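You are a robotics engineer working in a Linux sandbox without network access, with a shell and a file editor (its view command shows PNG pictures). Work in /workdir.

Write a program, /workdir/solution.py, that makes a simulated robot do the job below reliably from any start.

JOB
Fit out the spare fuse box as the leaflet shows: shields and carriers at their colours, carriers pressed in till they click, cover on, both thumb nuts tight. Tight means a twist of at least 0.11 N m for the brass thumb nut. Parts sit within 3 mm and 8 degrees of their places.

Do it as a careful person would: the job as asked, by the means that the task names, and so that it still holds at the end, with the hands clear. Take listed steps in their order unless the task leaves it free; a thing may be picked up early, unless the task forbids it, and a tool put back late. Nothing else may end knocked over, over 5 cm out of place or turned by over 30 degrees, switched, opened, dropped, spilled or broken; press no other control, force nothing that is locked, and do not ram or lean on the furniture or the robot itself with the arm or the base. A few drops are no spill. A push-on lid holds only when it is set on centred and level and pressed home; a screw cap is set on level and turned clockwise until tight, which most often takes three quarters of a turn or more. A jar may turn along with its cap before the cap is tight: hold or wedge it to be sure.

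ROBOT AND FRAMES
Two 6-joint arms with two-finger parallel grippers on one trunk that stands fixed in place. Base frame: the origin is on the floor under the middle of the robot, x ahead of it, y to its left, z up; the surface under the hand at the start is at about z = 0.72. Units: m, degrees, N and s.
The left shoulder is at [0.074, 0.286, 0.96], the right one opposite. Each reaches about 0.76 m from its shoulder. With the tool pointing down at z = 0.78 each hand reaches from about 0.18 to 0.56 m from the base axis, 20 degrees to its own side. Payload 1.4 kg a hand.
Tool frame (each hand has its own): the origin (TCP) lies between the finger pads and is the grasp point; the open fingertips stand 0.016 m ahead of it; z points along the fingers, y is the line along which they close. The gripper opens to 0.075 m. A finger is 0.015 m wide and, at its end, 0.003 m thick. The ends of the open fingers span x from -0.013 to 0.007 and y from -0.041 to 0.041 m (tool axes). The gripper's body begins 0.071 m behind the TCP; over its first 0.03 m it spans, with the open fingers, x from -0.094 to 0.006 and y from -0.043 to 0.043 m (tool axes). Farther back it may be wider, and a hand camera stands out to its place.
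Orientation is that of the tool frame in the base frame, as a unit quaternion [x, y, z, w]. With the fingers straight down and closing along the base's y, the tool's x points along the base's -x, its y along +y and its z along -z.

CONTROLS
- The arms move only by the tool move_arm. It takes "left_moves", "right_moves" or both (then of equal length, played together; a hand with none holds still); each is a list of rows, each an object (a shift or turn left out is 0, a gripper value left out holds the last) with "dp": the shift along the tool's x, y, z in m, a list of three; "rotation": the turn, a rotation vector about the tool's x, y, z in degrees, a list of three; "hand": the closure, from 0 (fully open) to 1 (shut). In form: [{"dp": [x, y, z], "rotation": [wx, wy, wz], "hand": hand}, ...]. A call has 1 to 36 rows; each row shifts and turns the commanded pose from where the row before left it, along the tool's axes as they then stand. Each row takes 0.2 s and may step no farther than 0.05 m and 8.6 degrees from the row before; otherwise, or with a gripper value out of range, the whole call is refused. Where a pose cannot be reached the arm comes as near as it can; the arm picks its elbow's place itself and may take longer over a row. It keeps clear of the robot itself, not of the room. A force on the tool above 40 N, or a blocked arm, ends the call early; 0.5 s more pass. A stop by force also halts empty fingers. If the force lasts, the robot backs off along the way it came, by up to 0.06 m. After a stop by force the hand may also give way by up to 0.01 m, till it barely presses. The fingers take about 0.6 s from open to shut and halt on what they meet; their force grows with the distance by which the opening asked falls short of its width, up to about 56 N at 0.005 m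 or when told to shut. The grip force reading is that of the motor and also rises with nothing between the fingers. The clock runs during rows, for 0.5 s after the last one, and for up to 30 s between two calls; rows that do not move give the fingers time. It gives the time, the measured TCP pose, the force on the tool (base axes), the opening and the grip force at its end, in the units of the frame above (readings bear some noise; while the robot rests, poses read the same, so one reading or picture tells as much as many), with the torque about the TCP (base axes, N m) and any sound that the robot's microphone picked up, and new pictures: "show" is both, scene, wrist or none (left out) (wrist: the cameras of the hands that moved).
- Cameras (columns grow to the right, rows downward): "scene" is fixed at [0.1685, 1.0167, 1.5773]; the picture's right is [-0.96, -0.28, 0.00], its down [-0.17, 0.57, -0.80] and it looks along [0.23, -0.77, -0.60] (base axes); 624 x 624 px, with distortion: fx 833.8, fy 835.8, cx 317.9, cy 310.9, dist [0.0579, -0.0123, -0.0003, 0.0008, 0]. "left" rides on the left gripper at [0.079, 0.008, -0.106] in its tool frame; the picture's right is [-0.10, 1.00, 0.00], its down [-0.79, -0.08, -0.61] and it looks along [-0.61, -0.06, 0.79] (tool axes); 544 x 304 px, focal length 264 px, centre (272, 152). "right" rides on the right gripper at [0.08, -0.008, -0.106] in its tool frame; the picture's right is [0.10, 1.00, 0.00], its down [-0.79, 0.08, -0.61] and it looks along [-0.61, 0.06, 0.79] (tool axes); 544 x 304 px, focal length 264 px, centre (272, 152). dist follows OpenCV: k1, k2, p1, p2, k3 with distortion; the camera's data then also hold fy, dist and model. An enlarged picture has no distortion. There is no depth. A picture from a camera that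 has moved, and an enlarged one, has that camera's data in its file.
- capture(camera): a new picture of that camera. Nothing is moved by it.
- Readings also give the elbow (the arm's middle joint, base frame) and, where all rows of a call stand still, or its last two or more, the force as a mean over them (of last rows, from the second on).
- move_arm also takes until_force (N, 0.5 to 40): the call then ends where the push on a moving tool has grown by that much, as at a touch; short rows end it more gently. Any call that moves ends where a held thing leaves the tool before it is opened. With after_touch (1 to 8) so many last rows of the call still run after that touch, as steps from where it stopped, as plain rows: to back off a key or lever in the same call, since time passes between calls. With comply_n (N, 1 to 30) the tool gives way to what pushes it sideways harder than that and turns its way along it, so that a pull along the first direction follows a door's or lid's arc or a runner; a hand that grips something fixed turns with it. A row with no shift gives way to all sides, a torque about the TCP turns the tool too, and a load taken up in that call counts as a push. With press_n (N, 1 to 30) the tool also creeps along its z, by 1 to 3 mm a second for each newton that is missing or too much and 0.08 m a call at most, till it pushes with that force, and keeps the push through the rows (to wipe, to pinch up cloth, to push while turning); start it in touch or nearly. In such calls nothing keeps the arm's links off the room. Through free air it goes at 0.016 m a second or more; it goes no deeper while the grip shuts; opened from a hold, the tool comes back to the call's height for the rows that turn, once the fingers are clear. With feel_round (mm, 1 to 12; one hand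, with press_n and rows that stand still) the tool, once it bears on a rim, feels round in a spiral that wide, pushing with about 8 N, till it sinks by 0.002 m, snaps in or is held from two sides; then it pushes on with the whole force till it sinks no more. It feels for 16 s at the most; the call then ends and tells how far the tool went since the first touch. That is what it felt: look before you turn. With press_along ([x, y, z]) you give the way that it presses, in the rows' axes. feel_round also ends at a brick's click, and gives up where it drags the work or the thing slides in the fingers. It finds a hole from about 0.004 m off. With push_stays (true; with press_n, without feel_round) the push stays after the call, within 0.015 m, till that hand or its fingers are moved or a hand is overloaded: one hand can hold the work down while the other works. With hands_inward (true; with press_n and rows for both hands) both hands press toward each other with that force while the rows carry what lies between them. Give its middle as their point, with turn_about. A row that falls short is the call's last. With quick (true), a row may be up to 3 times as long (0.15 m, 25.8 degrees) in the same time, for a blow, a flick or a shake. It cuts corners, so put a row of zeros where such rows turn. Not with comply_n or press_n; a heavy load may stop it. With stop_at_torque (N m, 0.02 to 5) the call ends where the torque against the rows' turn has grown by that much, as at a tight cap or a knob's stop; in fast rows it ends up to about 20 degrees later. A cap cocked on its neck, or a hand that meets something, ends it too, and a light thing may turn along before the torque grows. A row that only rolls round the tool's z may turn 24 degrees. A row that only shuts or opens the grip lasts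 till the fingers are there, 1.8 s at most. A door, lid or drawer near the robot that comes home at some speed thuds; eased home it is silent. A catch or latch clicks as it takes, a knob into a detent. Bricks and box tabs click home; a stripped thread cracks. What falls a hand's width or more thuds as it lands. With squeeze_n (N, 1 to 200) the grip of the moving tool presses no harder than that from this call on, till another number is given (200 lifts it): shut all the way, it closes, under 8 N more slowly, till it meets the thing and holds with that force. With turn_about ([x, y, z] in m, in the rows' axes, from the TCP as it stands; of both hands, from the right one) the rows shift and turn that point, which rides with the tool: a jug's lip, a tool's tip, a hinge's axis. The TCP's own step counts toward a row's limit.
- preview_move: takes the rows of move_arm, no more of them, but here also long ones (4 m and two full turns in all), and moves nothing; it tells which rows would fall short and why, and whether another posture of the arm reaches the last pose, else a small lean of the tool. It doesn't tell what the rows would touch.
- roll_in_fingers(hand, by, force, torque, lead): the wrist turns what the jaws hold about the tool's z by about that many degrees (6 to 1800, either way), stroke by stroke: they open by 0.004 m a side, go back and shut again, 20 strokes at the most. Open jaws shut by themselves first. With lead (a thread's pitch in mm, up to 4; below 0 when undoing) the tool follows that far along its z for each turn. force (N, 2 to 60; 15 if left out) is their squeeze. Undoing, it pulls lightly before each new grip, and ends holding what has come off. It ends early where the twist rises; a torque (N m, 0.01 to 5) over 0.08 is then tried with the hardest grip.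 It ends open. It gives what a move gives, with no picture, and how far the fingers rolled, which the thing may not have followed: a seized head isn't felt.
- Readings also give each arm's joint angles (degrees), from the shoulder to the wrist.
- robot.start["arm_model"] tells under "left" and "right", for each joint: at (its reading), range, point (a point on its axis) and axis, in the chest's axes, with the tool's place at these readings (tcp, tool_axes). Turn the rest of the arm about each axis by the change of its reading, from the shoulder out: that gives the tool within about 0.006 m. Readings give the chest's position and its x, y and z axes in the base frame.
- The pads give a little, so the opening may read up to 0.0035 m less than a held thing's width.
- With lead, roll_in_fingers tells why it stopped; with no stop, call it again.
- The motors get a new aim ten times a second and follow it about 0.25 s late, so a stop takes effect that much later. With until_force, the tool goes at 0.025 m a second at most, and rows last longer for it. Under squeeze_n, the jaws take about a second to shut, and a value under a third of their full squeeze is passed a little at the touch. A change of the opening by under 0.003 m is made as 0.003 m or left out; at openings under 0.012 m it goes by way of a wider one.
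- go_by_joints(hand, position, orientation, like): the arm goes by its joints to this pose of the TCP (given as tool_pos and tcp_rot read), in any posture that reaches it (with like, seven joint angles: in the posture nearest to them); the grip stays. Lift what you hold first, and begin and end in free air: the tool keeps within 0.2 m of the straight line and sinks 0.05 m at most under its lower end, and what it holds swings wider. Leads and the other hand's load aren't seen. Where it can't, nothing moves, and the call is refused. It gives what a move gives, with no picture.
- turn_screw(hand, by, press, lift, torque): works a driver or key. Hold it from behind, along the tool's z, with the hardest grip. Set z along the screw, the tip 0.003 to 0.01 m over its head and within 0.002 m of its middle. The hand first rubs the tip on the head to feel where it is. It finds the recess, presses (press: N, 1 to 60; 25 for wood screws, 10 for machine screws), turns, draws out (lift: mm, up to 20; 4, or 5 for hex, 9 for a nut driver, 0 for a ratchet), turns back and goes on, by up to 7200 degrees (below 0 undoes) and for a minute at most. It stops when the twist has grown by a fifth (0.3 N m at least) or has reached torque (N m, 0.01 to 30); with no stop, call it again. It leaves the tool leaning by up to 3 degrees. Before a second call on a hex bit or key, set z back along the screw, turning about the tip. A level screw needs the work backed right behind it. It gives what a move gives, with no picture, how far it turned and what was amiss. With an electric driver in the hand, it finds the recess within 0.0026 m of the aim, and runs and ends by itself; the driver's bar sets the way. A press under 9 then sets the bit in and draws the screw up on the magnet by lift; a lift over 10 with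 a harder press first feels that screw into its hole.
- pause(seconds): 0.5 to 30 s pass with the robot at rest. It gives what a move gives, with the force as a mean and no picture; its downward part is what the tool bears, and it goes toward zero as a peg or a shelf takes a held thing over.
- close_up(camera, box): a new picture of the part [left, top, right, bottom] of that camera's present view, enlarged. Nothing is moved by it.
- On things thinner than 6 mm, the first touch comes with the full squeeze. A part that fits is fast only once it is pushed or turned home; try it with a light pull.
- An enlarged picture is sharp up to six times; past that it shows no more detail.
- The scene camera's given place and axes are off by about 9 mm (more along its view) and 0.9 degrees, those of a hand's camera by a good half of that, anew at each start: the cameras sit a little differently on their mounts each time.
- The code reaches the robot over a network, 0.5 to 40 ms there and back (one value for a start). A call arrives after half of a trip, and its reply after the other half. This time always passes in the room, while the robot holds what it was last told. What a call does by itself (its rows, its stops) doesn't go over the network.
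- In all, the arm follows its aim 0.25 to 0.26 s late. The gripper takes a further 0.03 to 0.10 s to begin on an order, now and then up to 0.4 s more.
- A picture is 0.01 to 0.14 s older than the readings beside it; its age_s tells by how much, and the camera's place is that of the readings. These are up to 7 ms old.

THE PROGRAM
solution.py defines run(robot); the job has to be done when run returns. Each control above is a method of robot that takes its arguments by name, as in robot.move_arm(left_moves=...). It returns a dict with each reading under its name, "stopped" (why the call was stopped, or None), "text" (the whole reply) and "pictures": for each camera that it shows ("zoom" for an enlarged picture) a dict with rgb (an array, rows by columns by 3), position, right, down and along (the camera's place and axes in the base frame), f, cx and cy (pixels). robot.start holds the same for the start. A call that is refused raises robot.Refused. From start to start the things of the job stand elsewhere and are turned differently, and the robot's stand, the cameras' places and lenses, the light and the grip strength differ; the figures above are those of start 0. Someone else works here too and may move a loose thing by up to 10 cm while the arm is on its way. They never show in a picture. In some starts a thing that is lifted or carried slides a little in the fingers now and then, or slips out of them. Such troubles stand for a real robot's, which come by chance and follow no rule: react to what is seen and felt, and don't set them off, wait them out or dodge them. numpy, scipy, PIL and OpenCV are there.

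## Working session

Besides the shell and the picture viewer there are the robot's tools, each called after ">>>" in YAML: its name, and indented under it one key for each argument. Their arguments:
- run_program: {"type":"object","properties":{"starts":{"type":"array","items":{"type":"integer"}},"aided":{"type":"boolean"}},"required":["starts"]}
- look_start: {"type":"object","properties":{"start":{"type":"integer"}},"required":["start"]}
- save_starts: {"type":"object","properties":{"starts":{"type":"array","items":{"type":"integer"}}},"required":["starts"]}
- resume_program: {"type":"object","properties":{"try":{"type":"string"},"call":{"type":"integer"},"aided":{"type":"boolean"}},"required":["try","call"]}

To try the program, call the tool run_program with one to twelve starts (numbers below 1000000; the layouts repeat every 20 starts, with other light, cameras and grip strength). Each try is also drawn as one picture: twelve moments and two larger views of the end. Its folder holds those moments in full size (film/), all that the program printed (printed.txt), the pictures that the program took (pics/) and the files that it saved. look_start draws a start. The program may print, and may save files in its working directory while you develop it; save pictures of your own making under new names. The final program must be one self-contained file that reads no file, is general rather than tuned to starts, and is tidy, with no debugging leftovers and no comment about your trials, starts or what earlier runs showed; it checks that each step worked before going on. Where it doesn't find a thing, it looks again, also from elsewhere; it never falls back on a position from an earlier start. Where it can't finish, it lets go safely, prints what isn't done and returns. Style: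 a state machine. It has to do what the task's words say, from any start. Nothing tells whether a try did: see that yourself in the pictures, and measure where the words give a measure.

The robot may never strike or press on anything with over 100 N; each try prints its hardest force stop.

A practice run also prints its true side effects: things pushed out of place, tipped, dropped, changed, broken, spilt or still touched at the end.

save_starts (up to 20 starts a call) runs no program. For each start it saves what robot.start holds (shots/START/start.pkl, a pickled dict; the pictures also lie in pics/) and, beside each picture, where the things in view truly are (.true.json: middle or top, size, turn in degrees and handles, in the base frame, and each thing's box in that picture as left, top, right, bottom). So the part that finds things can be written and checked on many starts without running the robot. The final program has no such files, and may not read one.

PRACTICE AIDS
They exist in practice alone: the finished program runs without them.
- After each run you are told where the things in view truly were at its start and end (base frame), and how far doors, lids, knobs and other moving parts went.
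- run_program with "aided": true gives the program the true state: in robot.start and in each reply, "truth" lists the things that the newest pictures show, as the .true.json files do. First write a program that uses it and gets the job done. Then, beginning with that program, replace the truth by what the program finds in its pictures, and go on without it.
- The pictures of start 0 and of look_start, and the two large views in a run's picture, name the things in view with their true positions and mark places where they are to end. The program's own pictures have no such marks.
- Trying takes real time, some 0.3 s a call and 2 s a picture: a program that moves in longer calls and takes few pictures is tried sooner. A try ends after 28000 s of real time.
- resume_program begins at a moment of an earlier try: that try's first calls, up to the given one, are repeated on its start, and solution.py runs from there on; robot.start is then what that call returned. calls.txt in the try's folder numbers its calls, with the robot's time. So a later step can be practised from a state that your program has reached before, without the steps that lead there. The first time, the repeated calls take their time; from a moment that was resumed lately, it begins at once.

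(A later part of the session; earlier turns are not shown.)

```bash
cd /workdir && wc -l src/*.py && cat src/a_geom.py src/b_edges.py src/c_view.py
```

```text
  100 src/a_geom.py
  116 src/b_edges.py
  144 src/c_view.py
  130 src/d_shapes.py
  261 src/e_arm.py
  199 src/f_find.py
   55 src/h_job.py
 1005 total
import itertools

import cv2
import numpy as np
from scipy.spatial import ConvexHull
from scipy.spatial.transform import Rotation

MM = 0.001
X, Y, Z = np.eye(3)


# ---------------------------------------------------------------- poses (4 x 4)

def rot(axis, degrees):
    return cv2.Rodrigues(np.asarray(axis, float) * np.radians(degrees))[0]


def rotvec(R):
    return Rotation.from_matrix(R).as_rotvec()


def pose(p=(0, 0, 0), R=None):
    T = np.eye(4)
    T[:3, 3] = p
    if R is not None:
        T[:3, :3] = R
    return T


def shift(x=0.0, y=0.0, z=0.0):
    return pose((x, y, z))


def turn(axis, degrees):
    return pose(R=rot(axis, degrees))


def inv(T):
    return pose(-T[:3, :3].T @ T[:3, 3], T[:3, :3].T)


def apply(T, P):
    return np.asarray(P) @ T[:3, :3].T + T[:3, 3]


def twist(d):
    """The pose for a small step: three shifts, then a rotation vector."""
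    return pose(d[:3], cv2.Rodrigues(np.array(d[3:], float))[0])


def untwist(T):
    return np.r_[T[:3, 3], rotvec(T[:3, :3])]


def spread(mm, degrees):
    """Standard deviations of a twist."""
    return np.r_[np.ones(3) * mm * MM, np.radians(np.ones(3) * degrees)]


def yaw_of(T):
    return np.degrees(np.arctan2(T[1, 0] - T[0, 1], T[0, 0] + T[1, 1]))


def tilt_of(T):
    return np.degrees(np.arccos(np.clip(T[2, 2], -1, 1)))


def flat(x, y, z, yaw):
    return pose((x, y, z), rot(Z, yaw))


def wrap(degrees, period=360):
    return (degrees + period / 2) % period - period / 2


def levelled(T, z=None):
    return flat(T[0, 3], T[1, 3], T[2, 3] if z is None else z, yaw_of(T))


def square(R):
    """The rotation nearest to a matrix of rounded axes."""
    return Rotation.from_matrix(R).as_matrix()


def norm(v):
    return np.linalg.norm(v, axis=-1)


def unit(v):
    return v / (norm(v)[..., None] + 1e-12)


def corners(lo, hi):
    return np.array(list(itertools.product(*zip(lo, hi))), float)


def dots(a, b):
    return np.einsum('ij,ij->i', a, b)


# ---------------------------------------------------------------- edge models

class Solid:
    """A convex body, normals . x <= offsets, that hides what lies behind it."""

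    def __init__(self, normals, offsets):
        self.normals, self.offsets = np.array(normals, float), np.array(offsets, float)

    @staticmethod
    def box(lo, hi):
        return Solid(np.r_[np.eye(3), -np.eye(3)], np.r_[hi, np.negative(lo)])

    @staticmethod
    def around(points):
        planes = np.unique(ConvexHull(points).equations.round(6), axis=0)
        return Solid(planes[:, :3], -planes[:, 3])

    def moved(self, T, grow=0.0):
        normals = self.normals @ T[:3, :3].T
        return Solid(normals, self.offsets + normals @ T[:3, 3] + grow)

    def hides(self, eye, P):
        gap = self.offsets - self.normals @ eye
        rate = (P - eye) @ self.normals.T
        with np.errstate(divide='ignore', invalid='ignore'):
            at = gap / rate
        enter = np.where(rate < 0, at, 0).max(1)
        leave = np.where(rate >= 0, at, 1).min(1)
        return np.maximum(enter, 0) < np.minimum(leave, 1)

    def depth(self, P):
        """How far points lie inside; below 0 outside."""
        return (self.offsets - P @ self.normals.T).min(-1)


class Shape:
    """A thing's edges as sample points, in its own frame. Lengths are given in mm.

    Each sample has a place, a direction, an outward side, the normals of the two faces that
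    meet there, a rounding radius, and whether it is darker (-1) or brighter (1) outside.
    """

    def __init__(self, step):
        self.step, self.rows, self.tags, self.solids = step, [], [], []

    def line(self, a, b, out, face, other=None, radius=0, outline=False, sign=0, tag='',
             margin=0.6, step=None):
        a, b = np.array(a, float), np.array(b, float)
        length = np.linalg.norm(b - a)
        along, inner = (b - a) / length, max(length - 2 * margin, 0)
        n = max(1, round(inner / (step or self.step)))
        for s in (length - inner) / 2 + (np.arange(n) + 0.5) * inner / n:
            self.rows.append(np.r_[(a + s * along) * MM, along, out, face,
                                   face if other is None else other, radius * MM, outline, sign])
            self.tags.append(tag)

    def patch(self, x0, x1, y0, y1, z, face=Z, **kw):
        """A rectangle drawn on a level face."""
        for x, out in ((x0, -X), (x1, X)):
            self.line((x, y0, z), (x, y1, z), out, face, **kw)
        for y, out in ((y0, -Y), (y1, Y)):
            self.line((x0, y, z), (x1, y, z), out, face, **kw)

    def ring(self, x, y, z, r, n, face=Z, wall=False, **kw):
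        for a in (np.arange(n) + 0.5) * 2 * np.pi / n:
            out, along = np.array([np.cos(a), np.sin(a), 0]), np.array([-np.sin(a), np.cos(a), 0])
            p = np.array([x, y, z]) + r * out
            self.line(p - along / 9, p + along / 9, out + face * wall, face,
                      out if wall else face, **kw)

    def box(self, lo, hi, radius=0, outline=True, solid=True, without=(), **kw):
        """A box with rounded edges; `without` names faces whose edges are left out."""
        lo, hi = np.array(lo, float), np.array(hi, float)
        ends = {-1: lo + radius, 1: hi - radius}
        for k in range(3):
            i, j = (k + 1) % 3, (k + 2) % 3
            for si in (-1, 1):
                for sj in (-1, 1):
                    if (i, si) in without or (j, sj) in without:
                        continue
                    a, b = ends[-1].copy(), ends[1].copy()
                    a[i] = b[i] = ends[si][i]
                    a[j] = b[j] = ends[sj][j]
                    f, g = si * np.eye(3)[i], sj * np.eye(3)[j]
                    self.line(a, b, f + g, f, g, radius, outline, **kw)
        if solid:
            inset = 0.3 + 0.35 * radius
            self.solids.append(Solid.box((lo + inset) * MM, (hi - inset) * MM))

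    def rod(self, x, y, z0, z1, r, **kw):
        self.box((x - r, y - r, z0 - r), (x + r, y + r, z1 + r), r, solid=False,
                 without=((2, -1), (2, 1)), **kw)

    def done(self):
        a = np.array(self.rows)
        self.P, self.along, self.out, self.face, self.other = (a[:, k:k + 3] for k in range(0, 15, 3))
        self.radius, self.outline, self.sign = a[:, 15], a[:, 16] > 0, a[:, 17]
        self.tags = np.array(self.tags)
        return self

    def seen_from(self, eye, hiders=()):
        """The samples that show from this place, and where on their roundings they lie."""
        ray = unit(eye - self.P)
        a, b = dots(ray, self.face), dots(ray, self.other)
        shows = np.maximum(a, b) > 0.03
        shows &= ~self.outline | (np.minimum(a, b) <= 0.03)
        k = np.flatnonzero(shows)
        side = unit(np.cross(self.along[k], ray[k]))
        side *= np.where(dots(side, self.out[k]) < 0, -1, 1)[:, None]
        P = self.P[k] + side * self.radius[k, None]
        free = np.ones(len(k), bool)
        for solid in (*self.solids, *hiders):
            free &= ~solid.hides(eye, P)
        return k[free], P[free], side[free]


# ---------------------------------------------------------------- pictures

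class View:
    """A hand camera's picture. Things in it are placed in the camera's frame."""

    def __init__(self, picture):
        self.rgb = np.ascontiguousarray(picture['rgb'])
        self.f, self.cx, self.cy = picture['f'], picture['cx'] - 0.5, picture['cy'] - 0.5
        self.height, self.width = self.rgb.shape[:2]
        self.blurs = {}

    def blurred(self, sigma):
        if sigma not in self.blurs:
            self.blurs[sigma] = cv2.GaussianBlur(self.rgb.astype(np.float32), (0, 0), sigma)
        return self.blurs[sigma]

    def project(self, C):
        return C[..., :2] / np.maximum(C[..., 2:], 1e-3) * self.f + (self.cx, self.cy)

    def rays(self, uv):
        uv = np.asarray(uv, float)
        return np.concatenate([(uv - (self.cx, self.cy)) / self.f, np.ones(uv.shape[:-1] + (1,))], -1)

    def inside(self, uv, margin=2):
        return ((uv >= margin) & (uv <= (self.width - 1 - margin, self.height - 1 - margin))).all(-1)

    def colours(self, uv, sigma=0.6):
        m = uv.reshape(-1, uv.shape[-2], 2).astype(np.float32)
        got = cv2.remap(self.blurred(sigma), m[..., 0], m[..., 1], cv2.INTER_LINEAR,
                        borderMode=cv2.BORDER_REPLICATE)
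        return got.reshape(uv.shape[:-1] + (3,))


class Trace:
    """A shape's edges as one picture would show them with the shape at pose T."""

    def __init__(self, view, shape, T, hiders=(), tags=None):
        back = inv(T)
        k, P, side = shape.seen_from(back[:3, 3], [s.moved(back) for s in hiders])
        C = apply(T, P)
        uv = view.project(C)
        along = view.project(apply(T, P + 1e-4 * shape.along[k])) - uv
        keep = view.inside(uv) & (C[:, 2] > 0.02)
        keep &= np.linalg.norm(along, axis=1) * C[:, 2] / view.f > 2e-5
        if tags is not None:
            keep &= np.isin(shape.tags[k], tags)
        self.view, self.k, self.uv, self.along = view, k[keep], uv[keep], unit(along[keep])
        P, C, side = P[keep], C[keep], side[keep]
        normal = self.along[:, ::-1] * (1, -1)
        outward = view.project(apply(T, P + 1e-4 * side)) - self.uv
        self.normal = normal * np.where(dots(normal, outward) < 0, -1, 1)[:, None]
        self.sign, self.tags = shape.sign[self.k], shape.tags[self.k]
        self.scale = view.f / C[:, 2]
        pull = np.c_[self.normal, -dots(self.normal, C[:, :2]) / C[:, 2]] * self.scale[:, None]
        pull = pull @ T[:3, :3]
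        self.J = np.c_[pull, np.cross(P, pull)]

    def strength(self, step):
        """How much a colour step across the samples looks like their edge."""
        size = np.linalg.norm(step, axis=-1)
        sign = self.sign.reshape((-1,) + (1,) * (size.ndim - 1))
        return np.where(sign * step.sum(-1) < 0, 0.15 * size, size)

    def find_edges(self, reach):
        """Edge candidates within `reach` pixels of each sample: offsets and their merit."""
        d = np.arange(-reach - 1.5, reach + 1.51, 0.5)
        line = self.uv[:, None] + d[None, :, None] * self.normal[:, None]
        colour = sum(self.view.colours(line + t * self.along[:, None]) for t in (-1.5, 0, 1.5)) / 3
        s = self.strength(colour[:, 4:] - colour[:, :-4])
        a, b, c = s[:, :-2], s[:, 1:-1], s[:, 2:]
        peak = (b > a) & (b >= c) & self.view.inside(line[:, 3:-3], 1)
        merit = np.where(peak, b * b / (b * b + 14 ** 2) * np.sqrt(b / (s.max(1, keepdims=True) + 1e-6)), 0)
        at = d[3:-3] + 0.25 * (a - c) / np.minimum(a - 2 * b + c, -1e-6)
        best = np.argsort(-merit, axis=1)[:, :4]
        self.offset = np.take_along_axis(np.where(peak, at, 0), best, 1)
        self.merit = np.take_along_axis(merit, best, 1)

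    def match(self, step, sigma):
        """Each sample's likely edge offset after a pose step, and the trust in it."""
        miss = self.offset - (self.J @ step)[:, None]
        w = self.merit * np.exp(-0.5 * (miss / sigma) ** 2)
        total = w.sum(1)
        return (w * self.offset).sum(1) / (total + 1e-9), total / (total + 0.15)

    def best_shift(self, reach):
        """The shift of the whole trace, in pixels, under which it lies best on edges."""
        pitch = max(1.5, reach / 12)
        g = np.arange(-reach, reach + 0.1, pitch)
        grid = np.stack(np.meshgrid(g, g), -1).reshape(-1, 2)
        at = self.uv[:, None] + grid
        across = self.normal[:, None] * pitch
        blur = round(0.6 * pitch, 1)
        s = self.strength(self.view.colours(at + across, blur) - self.view.colours(at - across, blur))
        score = (s / (s + 40)).mean(0) * (1 - 0.08 * (grid ** 2).sum(1) / reach ** 2)
        return grid[score.argmax()]


class Fit:
    """A shape's pose in the camera's frame, fitted to the edges in one or more pictures.

    `prior` holds the standard deviations of the guess along the shape's own axes; `reach` is
    how far the edges are looked for, and `search` how far the shape may lie aside, in mm.
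    """

    def __init__(self, views, shape, guess, prior, hiders=(), reach=2.0, search=0.0, start=None,
                 tags=None):
        T = guess if start is None else start
        self.T, self.score, self.count, self.cov = T, 0.0, 0, np.diag(prior ** 2)
        self.traces = []
        trace = Trace(views[0], shape, T, hiders, tags)
        if search and len(trace.k) > 5:
            scale = np.median(trace.scale)
            aside = trace.best_shift(search * MM * scale) / scale
            T = pose(np.r_[aside, 0]) @ T
        for width in (reach, reach / 2, reach / 4, 0):
            traces = [Trace(v, shape, T, hiders, tags) for v in views]
            traces = [t for t in traces if len(t.k)]
            if sum(len(t.k) for t in traces) < 6:
                return
            pixels = [max(width * MM * np.median(t.scale), 2.0) for t in traces]
            for t, px in zip(traces, pixels):
                t.find_edges(np.ceil(px + 1))
            step, off = np.zeros(6), untwist(inv(guess) @ T)
            for share in (0.5, 0.4, 0.3, 0.25):
                H, g = np.diag(prior ** -2.0), -off / prior ** 2
                for t, px in zip(traces, pixels):
                    sigma = max(px * share, 0.6)
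                    offset, trust = t.match(step, sigma)
                    w = trust / (sigma ** 2 + 0.5)
                    H, g = H + (t.J.T * w) @ t.J, g + t.J.T @ (w * offset)
                step = np.linalg.solve(H, g)
            T = T @ twist(step)
        for t in traces:
            t.hit = t.match(step, 0.8)[1]
        hits = np.concatenate([t.hit for t in traces])
        self.T, self.cov, self.traces = T, np.linalg.inv(H), traces
        self.score, self.count = hits.mean(), len(hits)

    def share(self, *tags):
        """How well the edges with these tags were found, and how many of them show."""
        hits = np.concatenate([np.zeros(0)] + [t.hit[np.isin(t.tags, tags)] for t in self.traces])
        return (hits.mean() if len(hits) else 0.0), len(hits)
```

```bash
cd /workdir && cat src/d_shapes.py src/e_arm.py
```

```text
# ---------------------------------------------------------------- the kit

TABLE = 0.720           # heights in m
TRAY = TABLE + 0.004
PLATE = TABLE + 0.020
PITCH = 32.0            # between the base's ways, mm
STUD = 106.0            # from the middle of the ways to each stud, mm
WAYS = ('white', 'white', 'blue', 'yellow', 'red', 'green')     # counted from the main switch


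def way_y(way):
    return (way - 2.5) * PITCH


def block(lo, hi):
    return Solid.box(np.array(lo) * MM, np.array(hi) * MM)


def base_shape():
    """Origin on the plate amid the ways; x away from the labels, y away from the switch."""
    s = Shape(3.5)
    for way in range(6):
        y = way_y(way)
        s.patch(-51.95, -39.75, y - 11.1, y + 11.1, 0.2, sign=-1, step=2, tag='label')
    s.box((-54.8, -173.3, -6), (54.8, 124.5, 0.2), outline=False, without=((2, -1),), solid=False,
          tag='plate')
    s.patch(-27.45, 27.45, -95.45, 95.45, 4, tag='frame', step=5)
    s.patch(-24.6, 24.6, -92.55, 92.55, 4, tag='frame', step=5)
    for k in range(5):
        y = (k - 2) * PITCH
        for side in (-1, 1):
            s.line((-24.6, y + side * 3.5, 4), (24.6, y + side * 3.5, 4), side * Y, Z, tag='frame')
        s.solids.append(block((-24.5, y - 3.3, 0), (24.5, y + 3.3, 3.7)))
    for side in (-1, 1):
        s.patch(side * 14.05 - 2.1, side * 14.05 + 2.1, -85.8, 85.8, 0.2, tag='bus')
        s.rod(0, side * STUD, 1, 41, 2.85, step=2, tag='stud')
        s.ring(0, side * STUD, 50, 2, 10, tag='tip', margin=0)
        s.solids.append(block((-1.9, side * STUD - 1.9, 0), (1.9, side * STUD + 1.9, 49)))
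    s.solids.append(block((-41, -168, 0), (41, -124, 26)))
    return s.done()


def shield_shape():
    s = Shape(2)
    s.box((-24, -12, 0), (24, 12, 12), outline=False, tag='body')
    for x in (-14, 14):
        s.patch(x - 2, x + 2, -4.75, 4.75, 12, step=1.2, margin=0.4, sign=1, tag='mark')
    return s.done()


def carrier_shape():
    s = Shape(2)
    s.box((-22, -10, 0), (22, 10, 14), 1.5, tag='body', without=((2, 1),))
    s.box((-22, -10, 14), (22, 10, 22), 1.5, tag='body', without=((2, -1),))
    s.patch(-12, 12, -2, 2, 22, step=1.5, margin=0.4, tag='mark')
    for side in (-1, 1):
        s.line((-20, side * 9.8, 14), (20, side * 9.8, 14), Z, side * Y, tag='seam')
        s.line((side * 21.8, -8, 14), (side * 21.8, 8, 14), Z, side * X, tag='seam')
        s.box((side * 14 - 1, -3.75, -18), (side * 14 + 1, 3.75, 0), without=((2, 1),), step=1.5,
              tag='blade')
    return s.done()


def cover_shape():
    s = Shape(4)
    s.box((-32, -117, 0), (32, 117, 41), outline=False, tag='body')
    for side in (-1, 1):
        s.ring(0, side * STUD, 41, 3.65, 16, sign=1, tag='mark')
    s.box((-7, -24, 41), (7, 24, 53), outline=False, margin=2, tag='handle')
    return s.done()


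def nut_shape():
    s = Shape(1.5)
    s.ring(0, 0, 12, 9.7, 32, tag='body')
    s.ring(0, 0, 12, 3.3, 16, tag='mark')
    s.ring(0, 0, 1, 10, 32, face=-Z, wall=True, outline=True, tag='body')
    s.rod(0, 0, 1.5, 11, 10, tag='body')
    s.solids.append(block((-6.5, -6.5, 1.5), (6.5, 6.5, 11.5)))
    return s.done()


class Kind:
    """A sort of part: its edges, and the box in mm that its body fills."""

    def __init__(self, name, shape, lo, hi):
        self.name, self.shape = name, shape
        self.lo, self.hi = np.array(lo) * MM, np.array(hi) * MM
        self.solid = Solid.box(self.lo, self.hi)


BASE = base_shape()
SHIELD = Kind('shield', shield_shape(), (-24, -12, 0), (24, 12, 12))
CARRIER = Kind('carrier', carrier_shape(), (-22, -10, 0), (22, 10, 22))
COVER = Kind('cover', cover_shape(), (-32, -117, 0), (32, 117, 41))
NUT = Kind('nut', nut_shape(), (-10, -10, 0), (10, 10, 12))


# ---------------------------------------------------------------- the hand

OPEN = 0.075
FINGERTIP = np.array([6, 0, 15.5]) * MM     # the pads' corner on the camera's side
FINGER = ((15.5, -7.8, 2.6), (-11.6, -29.5, 7.6), (-45, -57, 21.5), (-70, -70, 25))  # z, far x, thickness


def fingers_shape(gap):
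    s = Shape(1.5)
    for side in (-1, 1):
        tip, end, near, kink, root, corner, heel, far = (
            (x, side * (y + gap / MM / 2), z) for x, y, z in (
                (6, 0.8, 15.5), (6, 2.3, 15.5), (6.15, 3.3, 12.3), (6.25, 7.6, -12.3),
                (6.35, 21.5, -45.7), (6, 0, 15.3), (-7.8, 0, 14), (-48.5, 1.6, -35.7)))
        s.line(tip, end, Z, X, sign=1, step=0.3, margin=0.2)
        s.line(near, kink, side * Y, X, sign=1)
        s.line(kink, root, side * Y, X, sign=1, step=2)
        s.line(corner, heel, Z, -side * Y, sign=1, step=1)
        s.line(heel, far, Z - X, -side * Y, sign=1, step=2.5)
    return s.done()


def finger_sections(gap):
    """The corners of each convex piece of the two fingers."""
    for side in (-1, 1):
        for pair in zip(FINGER, FINGER[1:]):
            yield np.array([(x * MM, side * (gap / 2 + y * MM), z * MM)
                            for z, far, thick in pair for x in (far, 6.5) for y in (0, thick)])


def hand_solids(gap):
    return [*map(Solid.around, finger_sections(gap)), block((-94, -65, -101), (8, 65, -62))]


# ---------------------------------------------------------------- the arms

JOINTS = [0, 1, 3, 4, 5, 6]             # among the seven readings
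SHOULDER, ELBOW, WRIST = 1, 2, slice(3, 6)
LAG = np.array([[0.4, 1.1, 0.7, 0.7, 0.6, 0.65], [-0.4, -1.45, -0.9, -0.7, -0.55, -0.6]])
STIFFNESS = np.radians([80, 80, 80, 10, 10, 10])        # N m a degree
DOWN = np.diag([-1.0, 1, -1])


class Setback(Exception):
    """A step did not go as meant; the job takes stock and tries again."""


def hand_pose(p, yaw=0.0, lean=0.0):
    """Fingers down, the camera on the robot's side at yaw 0; the hand leans to the camera's side."""
    return pose(p, rot(Z, yaw) @ rot(Y, -lean) @ DOWN)


class Chain:
    """An arm's joints, as the robot's own model gives them."""

    def __init__(self, start, side):
        model = start['arm_model'][side]
        chest = pose(start['chest position'], square(np.array(start['chest axes']).T))
        self.zero = np.array(model['at'])[JOINTS]
        self.low, self.high = np.array(model['range'])[JOINTS].T
        self.points = apply(chest, np.array(model['point'])[JOINTS])
        self.axes = unit(np.array(model['axis'])[JOINTS] @ chest[:3, :3].T)
        self.tool = chest @ pose(model['tcp'], square(np.array(model['tool_axes']).T))

    def forward(self, q):
        """The tool's pose, and its shift and turn for a degree of each joint."""
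        T, axes, points = np.eye(4), [], []
        for axis, point, angle in zip(self.axes, self.points, q - self.zero):
            axes.append(T[:3, :3] @ axis)
            points.append(apply(T, point))
            R = rot(axis, angle)
            T = T @ pose(point - R @ point, R)
        T = T @ self.tool
        return T, np.radians(np.c_[np.cross(axes, T[:3, 3] - np.array(points)), axes].T)

    def inverse(self, goal, q):
        for _ in range(40):
            T, J = self.forward(q)
            miss = np.r_[goal[:3, 3] - T[:3, 3], rotvec(goal[:3, :3] @ T[:3, :3].T)]
            if np.abs(miss).max() < 2e-6:
                return q
            step = np.linalg.solve(J.T @ J + 1e-10 * np.eye(6), J.T @ miss)
            q = q + step * min(1, 25 / np.abs(step).max())
            q[ELBOW] = max(q[ELBOW], 18)
        return None

    def room(self, q):
        """Degrees to the nearest limit; a nearly straight elbow counts as one."""
        return min((q - self.low).min(), (self.high - q).min(), (q[ELBOW] - 24) / 2)


class Arm:
    """One arm with its hand and camera. Poses are true ones, as far as the camera has taught.

    The joints are springs with friction, so each is aimed past its goal by its lag, and is
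    aimed at where it stands when it is to stay.
    """

    def __init__(self, robot, side):
        self.robot, self.side, self.sign = robot, side, 1 if side == 'left' else -1
        self.chain = Chain(robot.start, side)
        self.stand, self.offsets, self.lag = np.zeros(3), np.zeros(6), LAG.copy()
        self.sightings, self.sounds = [], ''
        self.read(robot.start)
        self.aim, self.in_step = self.q.copy(), False
        picture = robot.start['pictures'][side]
        axes = np.array([picture[k] for k in ('right', 'down', 'along')]).T
        self.mount = inv(self.tool) @ pose(picture['position'], square(axes))
        self.finger_mount, self.mount_cov = self.mount, np.diag(spread(4, 0.4) ** 2)

    # -- where it is

    def read(self, reply):
        self.reply = reply
        q = np.array(reply[self.side + '_joint angles'])[JOINTS]
        T, J = self.chain.forward(q)
        J, miss = J[:3], np.array(reply[self.side + '_tool_pos']) - T[:3, 3]
        self.q = q + J.T @ np.linalg.solve(J @ J.T + 1e-6 * np.eye(3), miss)
        self.gap = reply[self.side + '_finger_gap']
        self.force = np.array(reply.get(self.side + '_mean force', reply[self.side + '_wrist_force']))

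    def forward(self, q):
        T, J = self.chain.forward(q + self.offsets)
        return pose(self.stand) @ T, J

    def inverse(self, T, near=None):
        """The readings at which the tool is at T, or None."""
        if near is None:
            out = T[:3, 3] - self.chain.points[0]
            heading = np.degrees(np.arctan2(out[1], out[0]))
            roll = wrap(heading - yaw_of(T @ pose(R=DOWN)))
            near = np.array([-self.sign * heading, 45, 70, 55, 90, -self.sign * roll])
        q = self.chain.inverse(pose(-self.stand) @ T, near + self.offsets)
        return None if q is None else q - self.offsets

    def room(self, *poses):
        """The least joint room at these tool poses; below 0 if one is out of reach."""
        qs = (self.inverse(T) for T in poses)
        return min(-9 if q is None else self.chain.room(q) for q in qs)

    @property
    def tool(self):
        return self.forward(self.q)[0]

    @property
    def camera(self):
        return self.tool @ self.mount

    # -- moving

    def send(self, aims, rest=0, **options):
        """Aim the joints at each of these angles in turn, then wait `rest` rows."""
        rows, here = [], self.chain.forward(self.aim)[0]
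        for aim in aims:
            whole = untwist(inv(here) @ self.chain.forward(aim)[0])
            n = int(max(norm(whole[:3]) / 0.04, np.degrees(norm(whole[3:])) / 7)) + 1
            for q in np.linspace(self.aim, aim, n + 1)[1:]:
                there = self.chain.forward(q)[0]
                step = untwist(inv(here) @ there)
                rows.append({'dp': step[:3].tolist(), 'rotation': np.degrees(step[3:]).tolist()})
                here = there
            self.aim = np.array(aim)
        rows += [{}] * rest
        for k in range(0, len(rows), 36):
            self.play(rows[k:k + 36], **options)

    def play(self, rows, **options):
        self.read(self.robot.move_arm(**{self.side + '_moves': rows}, **options))
        if self.reply['stopped']:
            self.aim, self.in_step = self.q.copy(), False
            raise Setback(self.reply['stopped'])

    def led(self, path):
        """The aims that draw the joints along a path against their friction."""
        path = np.array(path)
        steps = np.diff(np.r_[[self.q], path], axis=0)
        stays = np.abs(path - self.q).max(0) < 0.12
        lag, aims = np.zeros(6), []
        for q, step in zip(path, steps):
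            lag = np.where(np.abs(step) < 0.01, lag, np.where(step > 0, *self.lag))
            if not aims:
                aims.append(self.q + np.where(stays, 0, 0.8 * lag))
            aims.append(np.where(stays, self.q, q + lag))
        return aims

    def learn_lag(self, before):
        lag = self.aim - self.q
        for j in np.flatnonzero(np.abs(self.q - before) > 1):
            row = int(lag[j] < 0)
            if self.in_step and 0.3 < lag[j] / LAG[row, j] < 2.2:
                self.lag[row, j] += 0.2 * (lag[j] - self.lag[row, j])

    def path_to(self, goal, pace, start=None):
        """Joint angles along a straight line to a tool pose, `pace` m apart."""
        start = self.q if start is None else start
        here = self.forward(start)[0]
        close = norm(untwist(inv(here) @ goal)[3:]) < 0.5
        end = self.inverse(goal, start if close else None)
        if end is None or self.chain.room(end) < 1.5:
            raise Setback(f'the {self.side} hand does not reach there')
        n = int(max(norm(goal[:3, 3] - here[:3, 3]), np.abs(end - start).max() * 0.005) / pace) + 1
        path = []
        for s in np.arange(1, n + 1) / n:
            q = start + s * (end - start)
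            T = pose(here[:3, 3] + s * (goal - here)[:3, 3], self.forward(q)[0][:3, :3])
            on_line = self.inverse(T, q)
            path.append(q if on_line is None or self.chain.room(on_line) < 1.5 else on_line)
        return path

    def move(self, *goals, pace=0.025, rest=3, free=True):
        """Go straight to each tool pose in turn; `free` if nothing is touched on the way."""
        path, before = [], self.q
        for goal in goals:
            path += self.path_to(goal, pace, path[-1] if path else None)
        self.send(self.led(path), rest)
        if free and rest:
            self.learn_lag(before)

    def rise(self, by, **options):
        self.move(shift(z=by) @ self.tool, **options)

    def get_in_step(self):
        """In free air, make the robot's own aim known again, after a call that has changed it."""
        T = self.chain.forward(self.q)[0]
        self.aim = self.q.copy()
        self.read(self.robot.go_by_joints(
            hand=self.side, position=T[:3, 3].tolist(), like=np.insert(self.q, 2, 0).tolist(),
            orientation=Rotation.from_matrix(T[:3, :3]).as_quat().tolist()))
        self.in_step = not self.reply['stopped']

    def grip(self, gap, squeeze=None):
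        """Open the fingers to a gap; at 0 they shut on what is there."""
        options = {} if squeeze is None else {'squeeze_n': squeeze}
        self.play([{'hand': float(np.clip(1 - gap / OPEN, 0, 1))}, {}, {}], **options)

    # -- seeing

    def look(self, around=None, zoom=3):
        """A picture, or an enlarged one around a point in the camera's frame."""
        if around is None:
            self.wide = View(self.robot.capture(camera=self.side)['pictures'][self.side])
            return self.wide
        size = np.array([self.wide.width, self.wide.height])
        half = size / zoom / 2
        middle = np.clip(self.wide.project(np.asarray(around)), half, size - half)
        box = np.r_[middle - half, middle + half].round().astype(int).tolist()
        return View(self.robot.close_up(camera=self.side, box=box)['pictures']['zoom'])

    def hiders(self):
        """The hand's own parts in the camera's frame."""
        return [s.moved(inv(self.mount), 0.5 * MM) for s in hand_solids(self.gap)]

    def find_fingers(self):
        """Learn how the camera sits on the hand from the outline of the open fingers."""
        self.look()
        guess, shape = inv(self.mount), fingers_shape(self.gap)
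        view = self.look(apply(guess, (0.006, 0, -0.015)), 2)
        ray = unit(apply(guess, FINGERTIP))
        fits = [Fit([view], shape, guess, spread(4, 0.4), search=12, start=pose(ray * k * MM) @ guess)
                for k in range(-14, 15, 2)]
        best = max(fits, key=lambda fit: fit.score)
        if best.score < 0.55:
            return False
        self.mount = self.finger_mount = inv(best.T)
        self.mount_cov = best.cov + np.diag(spread(0.3, 0.25) ** 2)
        return True

    def calibrate(self, base, fit):
        """Learn the joints' errors from one more sight of the base, which stands at `base`."""
        seen = base @ inv(fit.T)
        lever = np.eye(6)
        lever[:3, 3:] = np.cross(inv(fit.T)[:3, 3], np.eye(3))
        lever = np.kron(np.eye(2), base[:3, :3]) @ lever
        cov = 4 * lever @ fit.cov @ lever.T + np.diag(spread(0.7, 0.15) ** 2)
        self.sightings.append((self.q, seen, np.linalg.inv(cov)))
        prior = np.zeros((14, 14))
        prior[:8, :8] = np.diag(np.array([0.02, 0.02, 3, 1, 1, 3, 2, 3]) ** -2.0)
        prior[8:, 8:] = np.linalg.inv(self.mount_cov)
        x = np.r_[self.stand[:2], self.offsets, untwist(self.mount @ inv(self.finger_mount))]
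        for _ in range(3):
            H, g = prior.copy(), -prior @ x
            for q, seen, weight in self.sightings:
                tool, joints = self.forward(q)
                camera = tool @ self.mount
                lever = np.eye(6)
                lever[:3, 3:] = np.cross((camera - tool)[:3, 3], np.eye(3))
                J = np.c_[np.eye(6)[:, :2], lever @ joints, lever @ np.kron(np.eye(2), tool[:3, :3])]
                miss = np.r_[(seen - camera)[:3, 3], rotvec(seen[:3, :3] @ camera[:3, :3].T)]
                trust = 1 / (1 + miss @ weight @ miss / 30) if len(self.sightings) > 5 else 1
                H, g = H + trust * J.T @ weight @ J, g + trust * J.T @ weight @ miss
            x = x + np.linalg.solve(H, g)
            self.stand, self.offsets = np.r_[x[:2], 0], x[2:8]
            self.mount = twist(x[8:]) @ self.finger_mount
```

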